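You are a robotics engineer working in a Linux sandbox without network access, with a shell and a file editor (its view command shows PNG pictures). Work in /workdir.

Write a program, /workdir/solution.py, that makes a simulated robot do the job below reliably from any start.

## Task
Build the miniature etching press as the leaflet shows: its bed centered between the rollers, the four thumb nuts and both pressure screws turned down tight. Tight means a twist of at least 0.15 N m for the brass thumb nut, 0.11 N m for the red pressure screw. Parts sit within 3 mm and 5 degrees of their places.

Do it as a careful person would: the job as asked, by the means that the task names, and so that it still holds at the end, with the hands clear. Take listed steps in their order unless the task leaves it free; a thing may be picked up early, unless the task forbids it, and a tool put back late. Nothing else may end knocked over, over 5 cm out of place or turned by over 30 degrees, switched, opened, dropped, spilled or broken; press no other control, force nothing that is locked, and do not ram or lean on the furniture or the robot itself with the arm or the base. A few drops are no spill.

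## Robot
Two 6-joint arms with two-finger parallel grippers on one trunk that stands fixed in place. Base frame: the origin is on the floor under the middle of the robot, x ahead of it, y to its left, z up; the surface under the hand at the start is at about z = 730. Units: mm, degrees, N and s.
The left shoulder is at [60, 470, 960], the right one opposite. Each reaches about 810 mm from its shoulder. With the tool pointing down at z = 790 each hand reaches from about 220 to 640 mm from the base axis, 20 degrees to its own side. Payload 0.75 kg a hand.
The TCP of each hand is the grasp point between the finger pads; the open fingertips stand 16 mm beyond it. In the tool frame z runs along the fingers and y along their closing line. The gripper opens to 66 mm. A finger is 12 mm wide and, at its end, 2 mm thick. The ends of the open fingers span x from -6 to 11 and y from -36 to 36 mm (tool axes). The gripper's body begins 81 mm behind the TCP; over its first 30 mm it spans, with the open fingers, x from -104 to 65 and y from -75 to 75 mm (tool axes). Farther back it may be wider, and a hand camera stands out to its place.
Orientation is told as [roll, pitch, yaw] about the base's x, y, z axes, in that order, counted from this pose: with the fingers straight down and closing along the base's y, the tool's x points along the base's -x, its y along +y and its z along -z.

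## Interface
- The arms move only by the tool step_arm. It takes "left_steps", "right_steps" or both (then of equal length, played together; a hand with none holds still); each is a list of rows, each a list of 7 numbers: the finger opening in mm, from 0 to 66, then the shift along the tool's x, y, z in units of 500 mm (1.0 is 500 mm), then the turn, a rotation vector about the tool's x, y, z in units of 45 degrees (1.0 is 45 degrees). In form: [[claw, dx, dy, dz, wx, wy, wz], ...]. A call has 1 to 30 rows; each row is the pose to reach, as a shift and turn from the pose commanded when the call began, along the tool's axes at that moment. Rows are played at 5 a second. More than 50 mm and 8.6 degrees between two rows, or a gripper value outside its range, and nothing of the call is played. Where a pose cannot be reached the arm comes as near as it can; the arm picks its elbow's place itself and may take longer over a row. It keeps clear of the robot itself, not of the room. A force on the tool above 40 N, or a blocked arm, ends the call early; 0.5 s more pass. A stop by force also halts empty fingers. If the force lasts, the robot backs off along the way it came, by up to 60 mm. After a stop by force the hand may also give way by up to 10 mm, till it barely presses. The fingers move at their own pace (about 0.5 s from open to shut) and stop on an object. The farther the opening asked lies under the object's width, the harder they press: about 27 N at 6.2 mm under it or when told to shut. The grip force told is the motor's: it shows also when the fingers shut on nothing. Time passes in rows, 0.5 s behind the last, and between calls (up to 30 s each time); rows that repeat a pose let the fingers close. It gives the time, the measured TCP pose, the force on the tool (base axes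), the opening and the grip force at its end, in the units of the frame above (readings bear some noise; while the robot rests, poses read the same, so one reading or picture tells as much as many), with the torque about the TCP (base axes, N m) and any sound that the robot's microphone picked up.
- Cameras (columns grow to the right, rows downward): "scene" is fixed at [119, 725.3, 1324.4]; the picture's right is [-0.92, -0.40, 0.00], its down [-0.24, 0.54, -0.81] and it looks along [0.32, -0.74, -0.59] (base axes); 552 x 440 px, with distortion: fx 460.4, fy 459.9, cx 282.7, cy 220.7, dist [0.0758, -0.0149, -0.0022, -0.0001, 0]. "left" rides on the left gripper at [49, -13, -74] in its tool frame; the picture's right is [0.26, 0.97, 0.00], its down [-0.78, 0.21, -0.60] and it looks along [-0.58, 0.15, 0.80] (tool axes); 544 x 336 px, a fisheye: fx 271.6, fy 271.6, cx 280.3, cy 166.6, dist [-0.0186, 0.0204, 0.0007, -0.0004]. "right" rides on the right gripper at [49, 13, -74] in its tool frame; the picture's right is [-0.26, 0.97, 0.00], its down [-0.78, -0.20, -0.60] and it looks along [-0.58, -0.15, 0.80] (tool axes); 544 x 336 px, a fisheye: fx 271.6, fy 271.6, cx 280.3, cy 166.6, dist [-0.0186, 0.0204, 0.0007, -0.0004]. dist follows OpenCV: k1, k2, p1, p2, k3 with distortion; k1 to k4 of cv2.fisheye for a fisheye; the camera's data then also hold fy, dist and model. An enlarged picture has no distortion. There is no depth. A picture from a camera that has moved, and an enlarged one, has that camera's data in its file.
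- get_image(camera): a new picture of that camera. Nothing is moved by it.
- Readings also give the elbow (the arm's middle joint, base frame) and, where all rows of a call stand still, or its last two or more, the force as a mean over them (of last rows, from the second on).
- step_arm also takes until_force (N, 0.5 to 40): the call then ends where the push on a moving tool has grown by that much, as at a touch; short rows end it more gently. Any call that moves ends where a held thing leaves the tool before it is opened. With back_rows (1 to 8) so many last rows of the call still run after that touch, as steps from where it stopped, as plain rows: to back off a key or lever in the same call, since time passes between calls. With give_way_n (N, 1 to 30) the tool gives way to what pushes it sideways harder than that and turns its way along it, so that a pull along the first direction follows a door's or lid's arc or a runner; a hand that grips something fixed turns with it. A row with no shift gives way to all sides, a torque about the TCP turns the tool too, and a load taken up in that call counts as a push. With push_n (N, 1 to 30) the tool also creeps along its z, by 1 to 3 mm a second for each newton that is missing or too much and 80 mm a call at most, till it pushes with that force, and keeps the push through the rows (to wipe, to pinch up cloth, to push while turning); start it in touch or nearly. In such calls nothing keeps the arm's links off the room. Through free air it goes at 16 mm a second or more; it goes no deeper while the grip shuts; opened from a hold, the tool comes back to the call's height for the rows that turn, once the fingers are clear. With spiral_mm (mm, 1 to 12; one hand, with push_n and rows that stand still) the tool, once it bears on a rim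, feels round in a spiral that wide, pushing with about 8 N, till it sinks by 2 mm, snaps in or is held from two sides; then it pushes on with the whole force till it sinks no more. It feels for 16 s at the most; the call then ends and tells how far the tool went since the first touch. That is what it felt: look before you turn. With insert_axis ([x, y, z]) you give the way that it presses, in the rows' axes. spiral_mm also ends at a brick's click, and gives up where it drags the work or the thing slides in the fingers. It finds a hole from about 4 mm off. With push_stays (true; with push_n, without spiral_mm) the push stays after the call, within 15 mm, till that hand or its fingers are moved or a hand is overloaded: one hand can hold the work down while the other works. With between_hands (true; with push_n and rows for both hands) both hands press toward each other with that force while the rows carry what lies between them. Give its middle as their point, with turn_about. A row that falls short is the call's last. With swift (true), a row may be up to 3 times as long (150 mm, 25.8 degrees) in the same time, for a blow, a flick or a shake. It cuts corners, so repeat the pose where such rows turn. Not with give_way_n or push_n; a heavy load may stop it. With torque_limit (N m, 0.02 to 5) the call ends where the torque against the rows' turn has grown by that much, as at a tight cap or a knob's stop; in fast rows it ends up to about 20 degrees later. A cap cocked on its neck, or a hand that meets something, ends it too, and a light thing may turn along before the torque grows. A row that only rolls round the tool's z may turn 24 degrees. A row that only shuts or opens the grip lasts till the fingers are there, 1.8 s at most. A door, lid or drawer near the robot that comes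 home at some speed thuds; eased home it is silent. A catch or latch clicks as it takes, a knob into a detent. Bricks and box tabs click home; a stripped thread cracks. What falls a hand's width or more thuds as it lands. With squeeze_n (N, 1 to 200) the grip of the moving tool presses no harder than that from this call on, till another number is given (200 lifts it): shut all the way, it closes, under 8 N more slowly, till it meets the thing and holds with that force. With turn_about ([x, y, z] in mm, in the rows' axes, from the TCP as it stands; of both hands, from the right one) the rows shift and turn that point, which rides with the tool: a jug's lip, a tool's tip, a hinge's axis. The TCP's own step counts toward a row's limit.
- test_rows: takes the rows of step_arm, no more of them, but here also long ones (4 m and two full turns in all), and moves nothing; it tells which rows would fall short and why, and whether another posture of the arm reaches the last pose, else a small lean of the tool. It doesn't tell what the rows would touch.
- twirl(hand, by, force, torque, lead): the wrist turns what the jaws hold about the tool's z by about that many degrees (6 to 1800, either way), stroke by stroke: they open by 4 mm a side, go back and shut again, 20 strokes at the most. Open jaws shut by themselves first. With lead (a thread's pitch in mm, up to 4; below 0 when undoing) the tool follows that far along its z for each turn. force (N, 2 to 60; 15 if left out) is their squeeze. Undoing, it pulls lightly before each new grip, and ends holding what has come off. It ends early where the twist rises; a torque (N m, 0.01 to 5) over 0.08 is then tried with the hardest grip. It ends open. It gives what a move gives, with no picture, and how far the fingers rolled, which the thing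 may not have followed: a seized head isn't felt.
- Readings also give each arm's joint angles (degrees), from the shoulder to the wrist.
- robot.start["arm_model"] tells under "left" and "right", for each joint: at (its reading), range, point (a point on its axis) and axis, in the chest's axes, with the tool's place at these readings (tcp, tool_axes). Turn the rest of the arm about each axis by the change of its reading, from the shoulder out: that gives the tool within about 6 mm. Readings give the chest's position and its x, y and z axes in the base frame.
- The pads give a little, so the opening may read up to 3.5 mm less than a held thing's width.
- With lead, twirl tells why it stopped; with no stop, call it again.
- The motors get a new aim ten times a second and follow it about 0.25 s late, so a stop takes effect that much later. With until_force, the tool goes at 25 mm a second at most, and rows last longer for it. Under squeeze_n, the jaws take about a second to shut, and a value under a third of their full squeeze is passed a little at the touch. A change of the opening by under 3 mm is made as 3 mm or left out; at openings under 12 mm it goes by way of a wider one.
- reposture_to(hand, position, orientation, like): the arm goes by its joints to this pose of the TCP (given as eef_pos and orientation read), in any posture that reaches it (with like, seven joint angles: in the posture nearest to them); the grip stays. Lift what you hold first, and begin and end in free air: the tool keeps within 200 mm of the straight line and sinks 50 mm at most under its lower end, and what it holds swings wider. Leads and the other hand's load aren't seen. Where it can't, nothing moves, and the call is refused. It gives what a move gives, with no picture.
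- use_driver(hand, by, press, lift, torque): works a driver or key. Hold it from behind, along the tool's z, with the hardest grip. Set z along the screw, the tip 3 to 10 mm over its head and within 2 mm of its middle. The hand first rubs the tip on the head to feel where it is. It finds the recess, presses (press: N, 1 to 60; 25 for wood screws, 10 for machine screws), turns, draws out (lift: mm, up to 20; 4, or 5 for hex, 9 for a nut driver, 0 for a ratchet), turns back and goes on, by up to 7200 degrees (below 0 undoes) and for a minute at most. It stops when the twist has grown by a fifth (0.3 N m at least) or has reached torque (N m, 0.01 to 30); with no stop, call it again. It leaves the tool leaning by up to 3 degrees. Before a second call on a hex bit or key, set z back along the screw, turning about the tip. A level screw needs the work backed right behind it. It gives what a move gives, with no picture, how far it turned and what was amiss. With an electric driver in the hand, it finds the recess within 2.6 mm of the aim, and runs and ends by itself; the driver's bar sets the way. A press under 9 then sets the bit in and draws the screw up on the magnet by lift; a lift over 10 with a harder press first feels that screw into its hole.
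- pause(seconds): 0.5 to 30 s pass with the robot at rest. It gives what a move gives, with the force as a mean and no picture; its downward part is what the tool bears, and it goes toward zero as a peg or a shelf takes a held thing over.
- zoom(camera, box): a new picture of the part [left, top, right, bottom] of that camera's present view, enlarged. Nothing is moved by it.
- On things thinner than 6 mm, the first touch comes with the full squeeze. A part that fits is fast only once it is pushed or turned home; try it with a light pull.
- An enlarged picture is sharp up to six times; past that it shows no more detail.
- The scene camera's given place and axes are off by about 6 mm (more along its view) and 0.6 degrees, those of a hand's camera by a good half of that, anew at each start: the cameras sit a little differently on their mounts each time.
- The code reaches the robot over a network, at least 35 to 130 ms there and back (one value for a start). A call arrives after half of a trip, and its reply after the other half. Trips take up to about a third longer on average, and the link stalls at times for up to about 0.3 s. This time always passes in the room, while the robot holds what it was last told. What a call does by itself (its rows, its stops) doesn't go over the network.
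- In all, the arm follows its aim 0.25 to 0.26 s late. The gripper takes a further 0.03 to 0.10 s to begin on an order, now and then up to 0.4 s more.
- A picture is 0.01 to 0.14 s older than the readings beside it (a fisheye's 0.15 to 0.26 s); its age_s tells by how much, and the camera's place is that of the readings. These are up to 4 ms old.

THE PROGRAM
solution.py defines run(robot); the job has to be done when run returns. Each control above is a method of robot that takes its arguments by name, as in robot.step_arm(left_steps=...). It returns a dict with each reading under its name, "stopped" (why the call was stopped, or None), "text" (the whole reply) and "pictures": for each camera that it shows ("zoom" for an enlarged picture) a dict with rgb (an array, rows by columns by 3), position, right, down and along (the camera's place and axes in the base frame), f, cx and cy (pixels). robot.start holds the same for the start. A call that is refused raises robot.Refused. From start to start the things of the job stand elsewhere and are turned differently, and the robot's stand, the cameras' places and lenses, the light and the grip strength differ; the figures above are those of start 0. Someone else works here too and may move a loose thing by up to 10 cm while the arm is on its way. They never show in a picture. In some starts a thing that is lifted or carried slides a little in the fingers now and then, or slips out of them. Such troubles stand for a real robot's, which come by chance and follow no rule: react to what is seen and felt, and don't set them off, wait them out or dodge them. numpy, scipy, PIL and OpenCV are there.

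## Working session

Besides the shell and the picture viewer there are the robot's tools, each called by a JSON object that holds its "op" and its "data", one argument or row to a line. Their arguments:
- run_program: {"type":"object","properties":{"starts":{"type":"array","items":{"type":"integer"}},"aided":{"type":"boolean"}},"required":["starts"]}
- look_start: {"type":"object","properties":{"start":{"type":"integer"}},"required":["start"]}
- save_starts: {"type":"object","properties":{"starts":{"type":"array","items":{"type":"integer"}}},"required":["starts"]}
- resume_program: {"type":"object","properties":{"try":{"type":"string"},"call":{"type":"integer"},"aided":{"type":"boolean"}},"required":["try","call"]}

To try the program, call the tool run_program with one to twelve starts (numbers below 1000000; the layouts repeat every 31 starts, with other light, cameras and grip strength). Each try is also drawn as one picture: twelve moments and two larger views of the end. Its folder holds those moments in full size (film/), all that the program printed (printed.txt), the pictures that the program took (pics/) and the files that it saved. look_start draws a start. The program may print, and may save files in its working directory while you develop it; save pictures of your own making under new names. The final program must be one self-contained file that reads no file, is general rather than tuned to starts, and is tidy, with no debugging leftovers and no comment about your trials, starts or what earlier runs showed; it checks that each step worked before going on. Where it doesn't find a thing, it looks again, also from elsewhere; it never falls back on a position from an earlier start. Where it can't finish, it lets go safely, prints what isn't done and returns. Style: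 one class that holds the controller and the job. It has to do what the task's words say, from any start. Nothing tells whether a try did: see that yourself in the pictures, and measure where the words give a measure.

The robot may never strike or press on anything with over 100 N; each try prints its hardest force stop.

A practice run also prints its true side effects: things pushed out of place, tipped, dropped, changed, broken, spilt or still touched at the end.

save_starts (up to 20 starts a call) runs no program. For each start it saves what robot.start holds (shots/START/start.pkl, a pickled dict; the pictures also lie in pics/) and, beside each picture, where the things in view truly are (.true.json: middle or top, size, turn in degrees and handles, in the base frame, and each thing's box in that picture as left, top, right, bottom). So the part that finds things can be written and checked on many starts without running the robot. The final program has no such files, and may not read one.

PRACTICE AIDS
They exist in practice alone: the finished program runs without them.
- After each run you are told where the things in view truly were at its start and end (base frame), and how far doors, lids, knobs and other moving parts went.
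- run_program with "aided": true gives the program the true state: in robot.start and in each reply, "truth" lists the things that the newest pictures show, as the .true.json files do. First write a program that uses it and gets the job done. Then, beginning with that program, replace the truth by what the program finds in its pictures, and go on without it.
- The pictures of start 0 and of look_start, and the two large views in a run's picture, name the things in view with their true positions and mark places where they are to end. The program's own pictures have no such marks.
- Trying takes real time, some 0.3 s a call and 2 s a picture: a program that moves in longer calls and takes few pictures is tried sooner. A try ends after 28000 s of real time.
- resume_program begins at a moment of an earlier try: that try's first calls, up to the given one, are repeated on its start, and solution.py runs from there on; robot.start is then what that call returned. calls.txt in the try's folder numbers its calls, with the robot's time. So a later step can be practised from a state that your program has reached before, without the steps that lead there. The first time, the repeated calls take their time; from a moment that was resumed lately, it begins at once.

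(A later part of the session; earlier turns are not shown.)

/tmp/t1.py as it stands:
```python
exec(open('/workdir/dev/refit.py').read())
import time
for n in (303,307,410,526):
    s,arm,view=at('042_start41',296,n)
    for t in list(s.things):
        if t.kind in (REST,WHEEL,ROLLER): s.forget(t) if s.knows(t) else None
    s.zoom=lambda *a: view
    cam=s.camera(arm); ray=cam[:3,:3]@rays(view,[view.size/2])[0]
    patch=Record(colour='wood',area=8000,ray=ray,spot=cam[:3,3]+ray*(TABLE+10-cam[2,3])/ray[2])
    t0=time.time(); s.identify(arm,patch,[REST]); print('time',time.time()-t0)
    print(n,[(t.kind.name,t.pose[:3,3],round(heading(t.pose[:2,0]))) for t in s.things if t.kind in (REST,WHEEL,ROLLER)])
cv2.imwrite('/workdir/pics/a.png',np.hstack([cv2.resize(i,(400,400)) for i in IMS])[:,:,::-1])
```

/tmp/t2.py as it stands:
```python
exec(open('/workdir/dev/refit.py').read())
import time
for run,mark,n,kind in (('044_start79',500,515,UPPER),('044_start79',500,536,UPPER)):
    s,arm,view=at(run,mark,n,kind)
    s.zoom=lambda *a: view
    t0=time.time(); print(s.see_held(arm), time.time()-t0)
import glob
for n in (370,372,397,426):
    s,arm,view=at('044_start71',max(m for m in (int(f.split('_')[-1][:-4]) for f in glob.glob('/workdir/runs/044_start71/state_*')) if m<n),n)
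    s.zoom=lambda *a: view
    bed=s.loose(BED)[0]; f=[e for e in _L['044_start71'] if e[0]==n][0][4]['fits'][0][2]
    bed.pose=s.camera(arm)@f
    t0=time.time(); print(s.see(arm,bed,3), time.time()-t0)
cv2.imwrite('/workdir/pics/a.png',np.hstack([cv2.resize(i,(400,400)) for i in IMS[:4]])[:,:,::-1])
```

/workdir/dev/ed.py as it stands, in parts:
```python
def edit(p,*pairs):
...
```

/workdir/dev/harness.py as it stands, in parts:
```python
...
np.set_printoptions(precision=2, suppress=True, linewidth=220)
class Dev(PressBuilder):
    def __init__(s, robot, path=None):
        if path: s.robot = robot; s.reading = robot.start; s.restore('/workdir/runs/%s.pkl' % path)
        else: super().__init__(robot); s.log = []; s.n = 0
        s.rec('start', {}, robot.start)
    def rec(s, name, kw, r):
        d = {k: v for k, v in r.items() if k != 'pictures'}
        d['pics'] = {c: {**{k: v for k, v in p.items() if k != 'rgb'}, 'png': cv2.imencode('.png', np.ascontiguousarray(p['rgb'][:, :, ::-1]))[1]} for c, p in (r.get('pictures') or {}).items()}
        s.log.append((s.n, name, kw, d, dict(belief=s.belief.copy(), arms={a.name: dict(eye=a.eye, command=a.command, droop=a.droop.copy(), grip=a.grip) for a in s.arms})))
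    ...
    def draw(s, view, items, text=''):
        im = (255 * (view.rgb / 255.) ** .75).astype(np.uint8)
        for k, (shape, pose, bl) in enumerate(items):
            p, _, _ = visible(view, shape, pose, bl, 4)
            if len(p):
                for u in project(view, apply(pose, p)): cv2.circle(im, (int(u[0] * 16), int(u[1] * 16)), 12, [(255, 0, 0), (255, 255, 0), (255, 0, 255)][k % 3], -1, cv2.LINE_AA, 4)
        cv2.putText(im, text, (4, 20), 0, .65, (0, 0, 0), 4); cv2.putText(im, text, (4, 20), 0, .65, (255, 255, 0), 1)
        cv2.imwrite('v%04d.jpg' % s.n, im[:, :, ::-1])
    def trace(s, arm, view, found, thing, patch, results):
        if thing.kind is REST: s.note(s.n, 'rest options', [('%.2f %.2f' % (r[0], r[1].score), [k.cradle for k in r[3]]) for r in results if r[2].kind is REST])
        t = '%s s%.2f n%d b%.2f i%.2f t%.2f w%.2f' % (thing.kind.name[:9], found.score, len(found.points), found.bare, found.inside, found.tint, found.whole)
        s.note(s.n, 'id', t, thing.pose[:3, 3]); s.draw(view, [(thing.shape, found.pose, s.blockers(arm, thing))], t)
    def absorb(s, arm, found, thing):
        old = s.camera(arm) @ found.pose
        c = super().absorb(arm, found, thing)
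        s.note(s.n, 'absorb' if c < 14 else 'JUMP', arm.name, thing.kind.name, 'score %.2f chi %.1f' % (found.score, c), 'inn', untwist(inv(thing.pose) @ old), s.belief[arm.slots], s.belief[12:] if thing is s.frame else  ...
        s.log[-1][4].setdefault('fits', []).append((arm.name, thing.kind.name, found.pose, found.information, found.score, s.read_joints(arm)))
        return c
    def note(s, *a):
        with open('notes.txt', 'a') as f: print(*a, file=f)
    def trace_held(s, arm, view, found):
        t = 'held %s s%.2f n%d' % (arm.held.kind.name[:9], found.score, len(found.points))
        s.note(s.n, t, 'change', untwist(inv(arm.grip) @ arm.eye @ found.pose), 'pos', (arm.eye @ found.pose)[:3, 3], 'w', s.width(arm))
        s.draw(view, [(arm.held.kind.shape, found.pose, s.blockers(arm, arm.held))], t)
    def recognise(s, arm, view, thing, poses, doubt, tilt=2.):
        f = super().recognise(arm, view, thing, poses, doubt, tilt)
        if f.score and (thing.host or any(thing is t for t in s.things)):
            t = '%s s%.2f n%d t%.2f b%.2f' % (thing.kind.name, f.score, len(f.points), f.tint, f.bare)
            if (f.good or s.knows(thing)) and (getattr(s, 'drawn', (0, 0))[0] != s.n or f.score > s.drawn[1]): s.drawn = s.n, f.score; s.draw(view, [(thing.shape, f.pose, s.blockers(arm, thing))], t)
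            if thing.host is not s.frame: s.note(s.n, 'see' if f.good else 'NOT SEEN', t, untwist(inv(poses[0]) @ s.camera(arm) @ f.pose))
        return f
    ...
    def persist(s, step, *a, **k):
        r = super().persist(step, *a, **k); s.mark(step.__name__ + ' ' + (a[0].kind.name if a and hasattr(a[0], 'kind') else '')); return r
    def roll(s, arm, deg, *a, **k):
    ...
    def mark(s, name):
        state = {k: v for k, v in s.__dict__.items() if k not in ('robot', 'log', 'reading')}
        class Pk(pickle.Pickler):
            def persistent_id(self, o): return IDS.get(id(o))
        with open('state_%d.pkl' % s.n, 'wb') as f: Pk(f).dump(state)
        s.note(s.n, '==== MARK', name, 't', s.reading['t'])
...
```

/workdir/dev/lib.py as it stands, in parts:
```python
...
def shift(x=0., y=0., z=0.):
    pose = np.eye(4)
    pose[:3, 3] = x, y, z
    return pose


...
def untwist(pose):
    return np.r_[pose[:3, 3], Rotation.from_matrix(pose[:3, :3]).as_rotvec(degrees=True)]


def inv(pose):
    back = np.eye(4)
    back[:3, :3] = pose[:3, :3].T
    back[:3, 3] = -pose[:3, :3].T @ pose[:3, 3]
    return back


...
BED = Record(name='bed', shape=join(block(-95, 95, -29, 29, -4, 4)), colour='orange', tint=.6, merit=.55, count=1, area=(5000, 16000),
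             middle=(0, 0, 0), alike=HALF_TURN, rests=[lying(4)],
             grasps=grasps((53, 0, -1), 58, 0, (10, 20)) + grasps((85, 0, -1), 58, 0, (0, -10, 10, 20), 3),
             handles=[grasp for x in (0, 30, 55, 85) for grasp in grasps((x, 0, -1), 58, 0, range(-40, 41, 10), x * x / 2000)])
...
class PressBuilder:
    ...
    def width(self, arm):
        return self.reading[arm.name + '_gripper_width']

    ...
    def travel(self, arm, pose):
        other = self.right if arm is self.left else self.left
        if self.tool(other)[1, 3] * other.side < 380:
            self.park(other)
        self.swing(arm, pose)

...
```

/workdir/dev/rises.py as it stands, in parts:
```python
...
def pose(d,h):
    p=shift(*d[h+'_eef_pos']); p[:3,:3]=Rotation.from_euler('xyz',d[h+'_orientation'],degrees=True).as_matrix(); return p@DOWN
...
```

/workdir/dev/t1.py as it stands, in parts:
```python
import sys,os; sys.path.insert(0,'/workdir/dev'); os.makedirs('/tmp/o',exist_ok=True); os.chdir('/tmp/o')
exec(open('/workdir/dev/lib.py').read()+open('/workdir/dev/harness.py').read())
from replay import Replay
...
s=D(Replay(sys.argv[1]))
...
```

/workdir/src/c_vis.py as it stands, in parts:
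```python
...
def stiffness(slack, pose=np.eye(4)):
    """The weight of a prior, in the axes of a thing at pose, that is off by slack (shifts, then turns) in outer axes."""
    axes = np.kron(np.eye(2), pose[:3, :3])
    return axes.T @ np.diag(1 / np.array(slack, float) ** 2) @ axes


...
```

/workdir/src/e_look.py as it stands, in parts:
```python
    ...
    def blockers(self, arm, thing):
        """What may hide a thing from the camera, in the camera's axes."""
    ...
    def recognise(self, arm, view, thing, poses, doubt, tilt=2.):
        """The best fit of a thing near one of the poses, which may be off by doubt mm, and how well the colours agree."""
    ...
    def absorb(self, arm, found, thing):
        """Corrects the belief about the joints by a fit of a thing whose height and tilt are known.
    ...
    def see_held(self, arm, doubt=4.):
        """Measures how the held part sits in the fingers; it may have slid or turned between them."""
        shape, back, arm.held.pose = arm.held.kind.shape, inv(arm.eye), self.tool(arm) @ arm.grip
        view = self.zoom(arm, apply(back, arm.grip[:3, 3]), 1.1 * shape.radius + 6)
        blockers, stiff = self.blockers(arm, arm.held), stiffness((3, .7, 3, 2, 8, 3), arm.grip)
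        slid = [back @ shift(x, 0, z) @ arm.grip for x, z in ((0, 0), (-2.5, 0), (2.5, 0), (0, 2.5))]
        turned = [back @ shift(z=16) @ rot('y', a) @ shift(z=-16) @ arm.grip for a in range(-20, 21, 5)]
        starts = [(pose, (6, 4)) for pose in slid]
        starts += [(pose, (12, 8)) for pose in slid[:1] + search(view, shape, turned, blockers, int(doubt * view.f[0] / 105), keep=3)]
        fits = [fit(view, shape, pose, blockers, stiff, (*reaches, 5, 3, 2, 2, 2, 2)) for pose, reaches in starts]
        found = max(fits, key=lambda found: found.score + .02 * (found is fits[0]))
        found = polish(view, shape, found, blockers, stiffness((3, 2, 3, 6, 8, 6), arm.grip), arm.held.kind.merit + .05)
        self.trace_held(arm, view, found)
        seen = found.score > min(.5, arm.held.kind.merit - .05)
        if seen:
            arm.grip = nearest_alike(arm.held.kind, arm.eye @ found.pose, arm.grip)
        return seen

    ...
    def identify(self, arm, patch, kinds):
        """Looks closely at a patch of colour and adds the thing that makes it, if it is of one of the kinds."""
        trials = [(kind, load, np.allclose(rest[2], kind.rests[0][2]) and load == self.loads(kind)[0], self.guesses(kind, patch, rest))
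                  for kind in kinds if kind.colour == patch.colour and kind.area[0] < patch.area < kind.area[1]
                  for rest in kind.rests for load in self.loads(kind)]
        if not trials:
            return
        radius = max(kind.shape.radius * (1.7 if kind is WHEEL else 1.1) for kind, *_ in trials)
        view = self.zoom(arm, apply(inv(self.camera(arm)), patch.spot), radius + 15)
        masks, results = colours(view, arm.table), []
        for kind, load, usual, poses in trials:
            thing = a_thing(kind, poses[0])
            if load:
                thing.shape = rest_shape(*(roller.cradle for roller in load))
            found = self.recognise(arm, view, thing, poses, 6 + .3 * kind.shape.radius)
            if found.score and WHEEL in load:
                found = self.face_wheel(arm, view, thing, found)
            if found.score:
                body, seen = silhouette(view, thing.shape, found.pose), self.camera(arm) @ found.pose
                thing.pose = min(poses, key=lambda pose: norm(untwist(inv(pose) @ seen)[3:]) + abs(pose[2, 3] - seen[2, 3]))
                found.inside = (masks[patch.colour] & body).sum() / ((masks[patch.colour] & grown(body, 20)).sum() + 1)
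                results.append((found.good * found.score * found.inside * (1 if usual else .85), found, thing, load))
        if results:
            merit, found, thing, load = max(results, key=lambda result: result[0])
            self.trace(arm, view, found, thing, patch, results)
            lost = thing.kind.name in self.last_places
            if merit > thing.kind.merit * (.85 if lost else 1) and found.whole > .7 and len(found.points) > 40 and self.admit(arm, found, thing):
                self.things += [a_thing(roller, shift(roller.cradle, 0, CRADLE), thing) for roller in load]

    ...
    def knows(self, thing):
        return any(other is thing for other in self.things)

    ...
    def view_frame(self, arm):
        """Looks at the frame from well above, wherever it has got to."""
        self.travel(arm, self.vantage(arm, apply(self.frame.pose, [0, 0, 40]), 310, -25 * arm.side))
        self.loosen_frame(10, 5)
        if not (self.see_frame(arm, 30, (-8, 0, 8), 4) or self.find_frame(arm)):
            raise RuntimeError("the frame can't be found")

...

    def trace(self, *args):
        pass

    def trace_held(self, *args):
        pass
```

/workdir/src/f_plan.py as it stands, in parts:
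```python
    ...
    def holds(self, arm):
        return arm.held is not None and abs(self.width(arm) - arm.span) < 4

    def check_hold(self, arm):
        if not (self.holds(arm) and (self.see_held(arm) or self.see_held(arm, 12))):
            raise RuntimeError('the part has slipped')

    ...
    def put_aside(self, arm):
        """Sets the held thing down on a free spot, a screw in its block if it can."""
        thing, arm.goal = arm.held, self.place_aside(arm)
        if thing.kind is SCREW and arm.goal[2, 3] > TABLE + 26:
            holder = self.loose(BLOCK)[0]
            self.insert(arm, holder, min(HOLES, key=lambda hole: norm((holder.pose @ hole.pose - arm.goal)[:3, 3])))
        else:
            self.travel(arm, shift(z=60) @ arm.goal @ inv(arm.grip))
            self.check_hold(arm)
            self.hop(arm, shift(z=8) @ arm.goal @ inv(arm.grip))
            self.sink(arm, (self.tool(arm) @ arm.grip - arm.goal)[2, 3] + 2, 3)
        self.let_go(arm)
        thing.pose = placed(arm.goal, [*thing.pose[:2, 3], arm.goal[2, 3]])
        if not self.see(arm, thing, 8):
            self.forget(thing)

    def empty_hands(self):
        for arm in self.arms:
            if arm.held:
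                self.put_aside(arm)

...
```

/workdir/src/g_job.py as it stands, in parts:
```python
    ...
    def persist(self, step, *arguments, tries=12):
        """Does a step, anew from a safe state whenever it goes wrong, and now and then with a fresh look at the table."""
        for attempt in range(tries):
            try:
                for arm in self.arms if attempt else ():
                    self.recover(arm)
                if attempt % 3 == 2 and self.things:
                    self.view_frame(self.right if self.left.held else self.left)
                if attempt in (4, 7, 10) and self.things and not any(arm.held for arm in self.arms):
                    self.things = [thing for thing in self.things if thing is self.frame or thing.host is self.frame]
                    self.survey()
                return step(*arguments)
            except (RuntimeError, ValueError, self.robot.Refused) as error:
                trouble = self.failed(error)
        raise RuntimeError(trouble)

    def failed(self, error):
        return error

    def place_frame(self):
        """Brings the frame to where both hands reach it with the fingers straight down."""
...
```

```bash
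cd /workdir && grep -H "JUMP" runs/04[24]_start*/notes.txt | sed -E 's/runs.//; s/.notes.txt//; s/  */ /g' | cut -c1-130 | head -30; grep -H "not where it was\|can't be seen\|way isn" runs/0[34][0-9]_start*/notes.txt | sed -E 's/runs.//; s/.notes.txt//; s/!!!! FAILED RuntimeError//' | cut -c1-100
```

```text
042_start35:1057 JUMP right frame score 0.78 chi 16.3 inn [-0.8 -2.79 0.45 -1.4 0.01 0.56] [ 1.99 0.87 -1.04 -4.71 0.02 3.36] [293
042_start35:1057 JUMP right frame score 0.78 chi 16.3 inn [-0.8 -2.79 0.45 -1.4 0.01 0.56] [ 1.99 0.87 -1.04 -4.71 0.02 3.36] [293
042_start39:692 JUMP right frame score 0.81 chi 14.7 inn [ 2.48 3. -0.49 1.21 -0.13 0.06] [-0.56 -0.32 0.41 -0.6 1.38 0.76] [310.5
042_start39:692 JUMP right frame score 0.81 chi 14.7 inn [ 2.48 3. -0.49 1.21 -0.13 0.06] [-0.56 -0.32 0.41 -0.6 1.38 0.76] [310.5
044_start71:1001 JUMP right pressure screw score 0.68 chi 17.2 inn [-0.01 1.57 2.31 -6.71 0.53 0.14] [-2.62 0.39 -1.38 4.2 0.21 -0
044_start71:1002 JUMP right roller rest score 0.78 chi 18.9 inn [ 1.54 0.74 6.88 1.59 2.77 -0.25] [-2.73 0.76 -1.39 4.43 0.46 -1.2
037_start0:101 ('the lower bearing is not where it was') t 85.6 ['place_frame', 'bring_frame', 'rela
037_start1:324 ('the bed is not where it was') t 401.0 ['lay', 'fetch', 'take', 'take', 'close_in']
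037_start16:94 ('the thumb nut is not where it was') t 89.0 ['place_frame', 'bring_frame', 'relay', 
037_start16:570 ('the bridge is not where it was') t 727.5 ['lay', 'fetch', 'take', 'take', 'close_i
037_start5:337 ('the handwheel roller is not where it was') t 443.2 ['lay', 'fetch', 'take', 'take',
037_start9:474 ('the plain roller is not where it was') t 594.1 ['lay', 'fetch', 'take', 'take', 'cl
037_start9:493 ('the plain roller is not where it was') t 615.1 ['lay', 'fetch', 'take', 'take', 'cl
037_start9:512 ('the plain roller is not where it was') t 637.2 ['lay', 'fetch', 'take', 'take', 'cl
037_start9:573 ('the plain roller is not where it was') t 690.1 ['lay', 'fetch', 'take', 'take', 'cl
037_start9:592 ('the plain roller is not where it was') t 712.1 ['lay', 'fetch', 'take', 'take', 'cl
037_start9:611 ('the plain roller is not where it was') t 733.4 ['lay', 'fetch', 'take', 'take', 'cl
039_start1:97 ('the thumb nut is not where it was') t 96.4 ['place_frame', 'bring_frame', 'relay', '
039_start1:521 ('the upper bearing is not where it was') t 740.7 ['lay', 'fetch', 'take', 'take', 'c
039_start1:542 ('the upper bearing is not where it was') t 767.9 ['lay', 'fetch', 'take', 'take', 'c
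039_start1:730 ('the upper bearing is not where it was') t 1025.8 ['lay', 'fetch', 'take', 'take', '
039_start4:712 ("the frame can't be seen") t 966.7 ['screw_on', 'insert', 'insert']
039_start4:718 ("the frame can't be seen") t 972.4 ['screw_on', 'insert', 'insert']
039_start4:731 ("the frame can't be seen") t 988.9 ['screw_on', 'insert', 'insert']
039_start4:737 ("the frame can't be seen") t 994.8 ['screw_on', 'insert', 'insert']
039_start4:743 ("the frame can't be seen") t 1000.3 ['screw_on', 'insert', 'insert']
039_start4:749 ("the frame can't be seen") t 1006.0 ['screw_on', 'insert', 'insert']
039_start9:93 ('the thumb nut is not where it was') t 93.5 ['place_frame', 'bring_frame', 'relay', '
039_start9:578 ("the frame can't be seen") t 753.4 ['lay', 'insert', 'insert']
039_start9:587 ("the frame can't be seen") t 761.8 ['lay', 'insert', 'insert']
039_start9:603 ("the frame can't be seen") t 780.7 ['lay', 'insert', 'insert']
039_start9:612 ("the frame can't be seen") t 789.7 ['lay', 'insert', 'insert']
039_start9:621 ("the frame can't be seen") t 798.6 ['lay', 'insert', 'insert']
039_start9:630 ("the frame can't be seen") t 807.7 ['lay', 'insert', 'insert']
042_start34:722 ('the thumb nut is not where it was') t 926.1 ['screw_on', 'fetch', 'take', 'take', 
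042_start34:788 ('the thumb nut is not where it was') t 1052.0 ['screw_on', 'turn_down', 'wind_back'
042_start38:614 ('the thumb nut is not where it was') t 793.3 ['screw_on', 'fetch', 'take', 'take', 
042_start38:708 ('the thumb nut is not where it was') t 951.3 ['screw_on', 'turn_down', 'wind_back',
042_start41:887 ("the frame can't be seen") t 1080.5 ['lay', 'insert', 'insert']
042_start41:893 ("the frame can't be seen") t 1085.2 ['lay', 'insert', 'insert']
042_start41:977 ('the thumb nut is not where it was') t 1196.2 ['screw_on', 'turn_down', 'wind_back'
042_start41:1247 ('the thumb nut is not where it was') t 1558.6 ['screw_on', 'turn_down', 'wind_back
042_start42:807 ('the thumb nut is not where it was') t 1047.0 ['screw_on', 'wind_back', 'reach_head
042_start43:228 ('the lower bearing is not where it was') t 279.8 ['lay', 'fetch', 'take', 'take', '
044_start63:190 ('the lower bearing is not where it was') t 241.7 ['lay', 'fetch', 'take', 'take', '
044_start67:181 ('the thumb nut is not where it was') t 210.6 ['place_frame', 'bring_frame', 'relay'
```

```bash
cd /workdir && cat > /tmp/ed1.py <<'EOF'
exec(open('dev/ed.py').read())
edit('src/e_look.py',
('''        self.trace_held(arm, view, found)
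''',''),
('''            self.trace(arm, view, found, thing, patch, results)
''',''),
('''
    def trace(self, *args):
        pass

    def trace_held(self, *args):
        pass
''',''),
('''        found = polish(view, shape, found, blockers, stiffness((3, 2, 3, 6, 8, 6), arm.grip), arm.held.kind.merit + .05)
''','''        enough = .94 if arm.held.kind is BED else arm.held.kind.merit + .05
        found = polish(view, shape, found, blockers, stiffness((3, 2, 3, 6, 8, 6), arm.grip), enough)
'''))
edit('src/g_job.py',
('''                trouble = self.failed(error)
''','''                trouble = error
'''),
('''    def failed(self, error):
        return error

''',''),
('''                if attempt % 3 == 2 and self.things:
                    self.view_frame(self.right if self.left.held else self.left)
''','''                if attempt % 3 == 2 and self.things:
                    self.view_frame(self.right if self.left.held else self.left)
                if attempt % 3 == 0 and attempt:
                    self.empty_hands()
'''))
edit('src/f_plan.py',
('''            self.travel(arm, shift(z=60) @ arm.goal @ inv(arm.grip))
            self.check_hold(arm)
''','''            self.travel(arm, shift(z=60) @ arm.goal @ inv(arm.grip))
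            self.check_hold(arm, by_sight=False)
'''),
('''    def check_hold(self, arm):
        if not (self.holds(arm) and (self.see_held(arm) or self.see_held(arm, 12))):
''','''    def check_hold(self, arm, by_sight=True):
        """Makes sure that the part is still between the fingers, and finds anew how it sits there."""
        if not (self.holds(arm) and (self.see_held(arm) or self.see_held(arm, 12) or not by_sight)):
'''))
edit('dev/harness.py',
(('    def trace(s, arm, view, found, thing, patch, results):','    def absorb(s, arm'),'''    def identify(s, arm, patch, kinds):
        s.tried = []; n = len(s.things); super().identify(arm, patch, kinds); res = [r for r in s.tried if hasattr(r[0], 'inside')]; s.tried = None
        if res:
            found, thing, view = max(res, key=lambda r: (any(r[1] is t for t in s.things), r[0].good * r[0].score * r[0].inside))
            t = '%s%s s%.2f n%d b%.2f i%.2f t%.2f w%.2f' % ('+' if s.knows(thing) else '-', thing.kind.name[:9], found.score, len(found.points), found.bare, found.inside, found.tint, found.whole)
            s.note(s.n, 'id', t, thing.pose[:3, 3]); s.draw(view, [(thing.shape, found.pose, s.blockers(arm, thing))], t)
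'''),
(('    def trace_held(s, arm, view, found):','    def recognise(s, arm'),'''    def see_held(s, arm, *a):
        old = arm.grip; r = super().see_held(arm, *a); view, found = LAST
        t = 'held %s s%.2f n%d' % (arm.held.kind.name[:9], found.score, len(found.points))
        s.note(s.n, t, 'change', untwist(inv(old) @ arm.eye @ found.pose), 'pos', (arm.eye @ found.pose)[:3, 3], 'w', s.width(arm))
        s.draw(view, [(arm.held.kind.shape, found.pose, s.blockers(arm, arm.held))], t); return r
'''),
('''        f = super().recognise(arm, view, thing, poses, doubt, tilt)
''','''        f = super().recognise(arm, view, thing, poses, doubt, tilt)
        if getattr(s, 'tried', None) is not None: s.tried.append((f, thing, view))
'''),
('''        r = super().persist(step, *a, **k); s.mark(''','''        def watched(*b):
            try: return step(*b)
            except (RuntimeError, ValueError, s.robot.Refused) as e: s.failed(e); raise
        r = super().persist(watched, *a, **k); s.mark('''),
('''class Dev(PressBuilder):''','''_polish = polish
def polish(view, *a):
    global LAST
    LAST = view, _polish(view, *a); return LAST[1]
class Dev(PressBuilder):'''))
EOF
cat dev/ed.py; python3 /tmp/ed1.py && ./build.sh full && python3 /tmp/t2.py | grep -v absorb && python3 /tmp/t1.py | grep -v absorb
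```

```text
def edit(p,*pairs):
    p='/workdir/'+p; s=open(p).read()
    for a,b in pairs:
        if isinstance(a,tuple):
            i=s.index(a[0]); j=s.index(a[1],i) if a[1] else len(s); s=s[:i]+b+s[j:]
        else:
            assert a in s,(p,a); s=s.replace(a,b)
    open(p,'w').write(s)
515 held upper bea s0.87 n557 change [ 1.19  0.1  -0.23 -0.97  0.45  9.38] pos [ 8.83 -1.19 18.8 ] w 26.9
True 1.6806361675262451
536 held upper bea s0.68 n526 change [ 1.67  0.76  1.35 -1.48  2.72  8.83] pos [ 9.35 -1.67 17.17] w 26.9
True 0.9647939205169678
370 see bed s0.98 n203 t1.00 b0.00 [-1.89  0.01 -0.21 -0.34 -0.19  0.02]
True 0.36232614517211914
372 see bed s0.98 n203 t1.00 b0.00 [-1.86  0.   -0.23 -0.44 -0.15  0.02]
True 0.32996249198913574
397 see bed s0.98 n203 t1.00 b0.00 [-1.96  0.01 -0.28 -0.29 -0.22  0.02]
True 0.3028743267059326
426 see bed s0.97 n203 t1.00 b0.00 [ 0.  0.  0.  0. -0. -0.]
True 0.03421831130981445
303 id +roller re s0.70 n625 b0.00 i1.00 t0.86 w0.74 [ 531.67 -227.03  730.  ]
time 14.710737943649292
303 [('roller rest', array([ 531.67, -227.03,  730.  ]), -8), ('handwheel roller', array([ 497.97, -222.54,  755.  ]), -8), ('plain roller', array([ 565.37, -231.52,  755.  ]), -8)]
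307 id +roller re s0.61 n686 b0.01 i1.00 t0.87 w0.81 [ 530.39 -226.9   730.  ]
time 22.783549785614014
307 [('roller rest', array([ 530.39, -226.9 ,  730.  ]), -8), ('handwheel roller', array([ 496.69, -222.41,  755.  ]), -8), ('plain roller', array([ 564.09, -231.4 ,  755.  ]), -8)]
410 id +roller re s0.62 n753 b0.01 i1.00 t0.88 w0.89 [ 532.81 -230.64  730.  ]
time 24.750309467315674
410 [('roller rest', array([ 532.81, -230.64,  730.  ]), -8), ('handwheel roller', array([ 499.12, -226.1 ,  755.  ]), -8), ('plain roller', array([ 566.51, -235.17,  755.  ]), -8)]
526 id +roller re s0.64 n821 b0.02 i1.00 t0.87 w0.98 [ 535.28 -238.74  730.  ]
time 18.372624158859253
526 [('roller rest', array([ 535.28, -238.74,  730.  ]), -8), ('handwheel roller', array([ 501.58, -234.22,  755.  ]), -8), ('plain roller', array([ 568.97, -243.26,  755.  ]), -8)]
```

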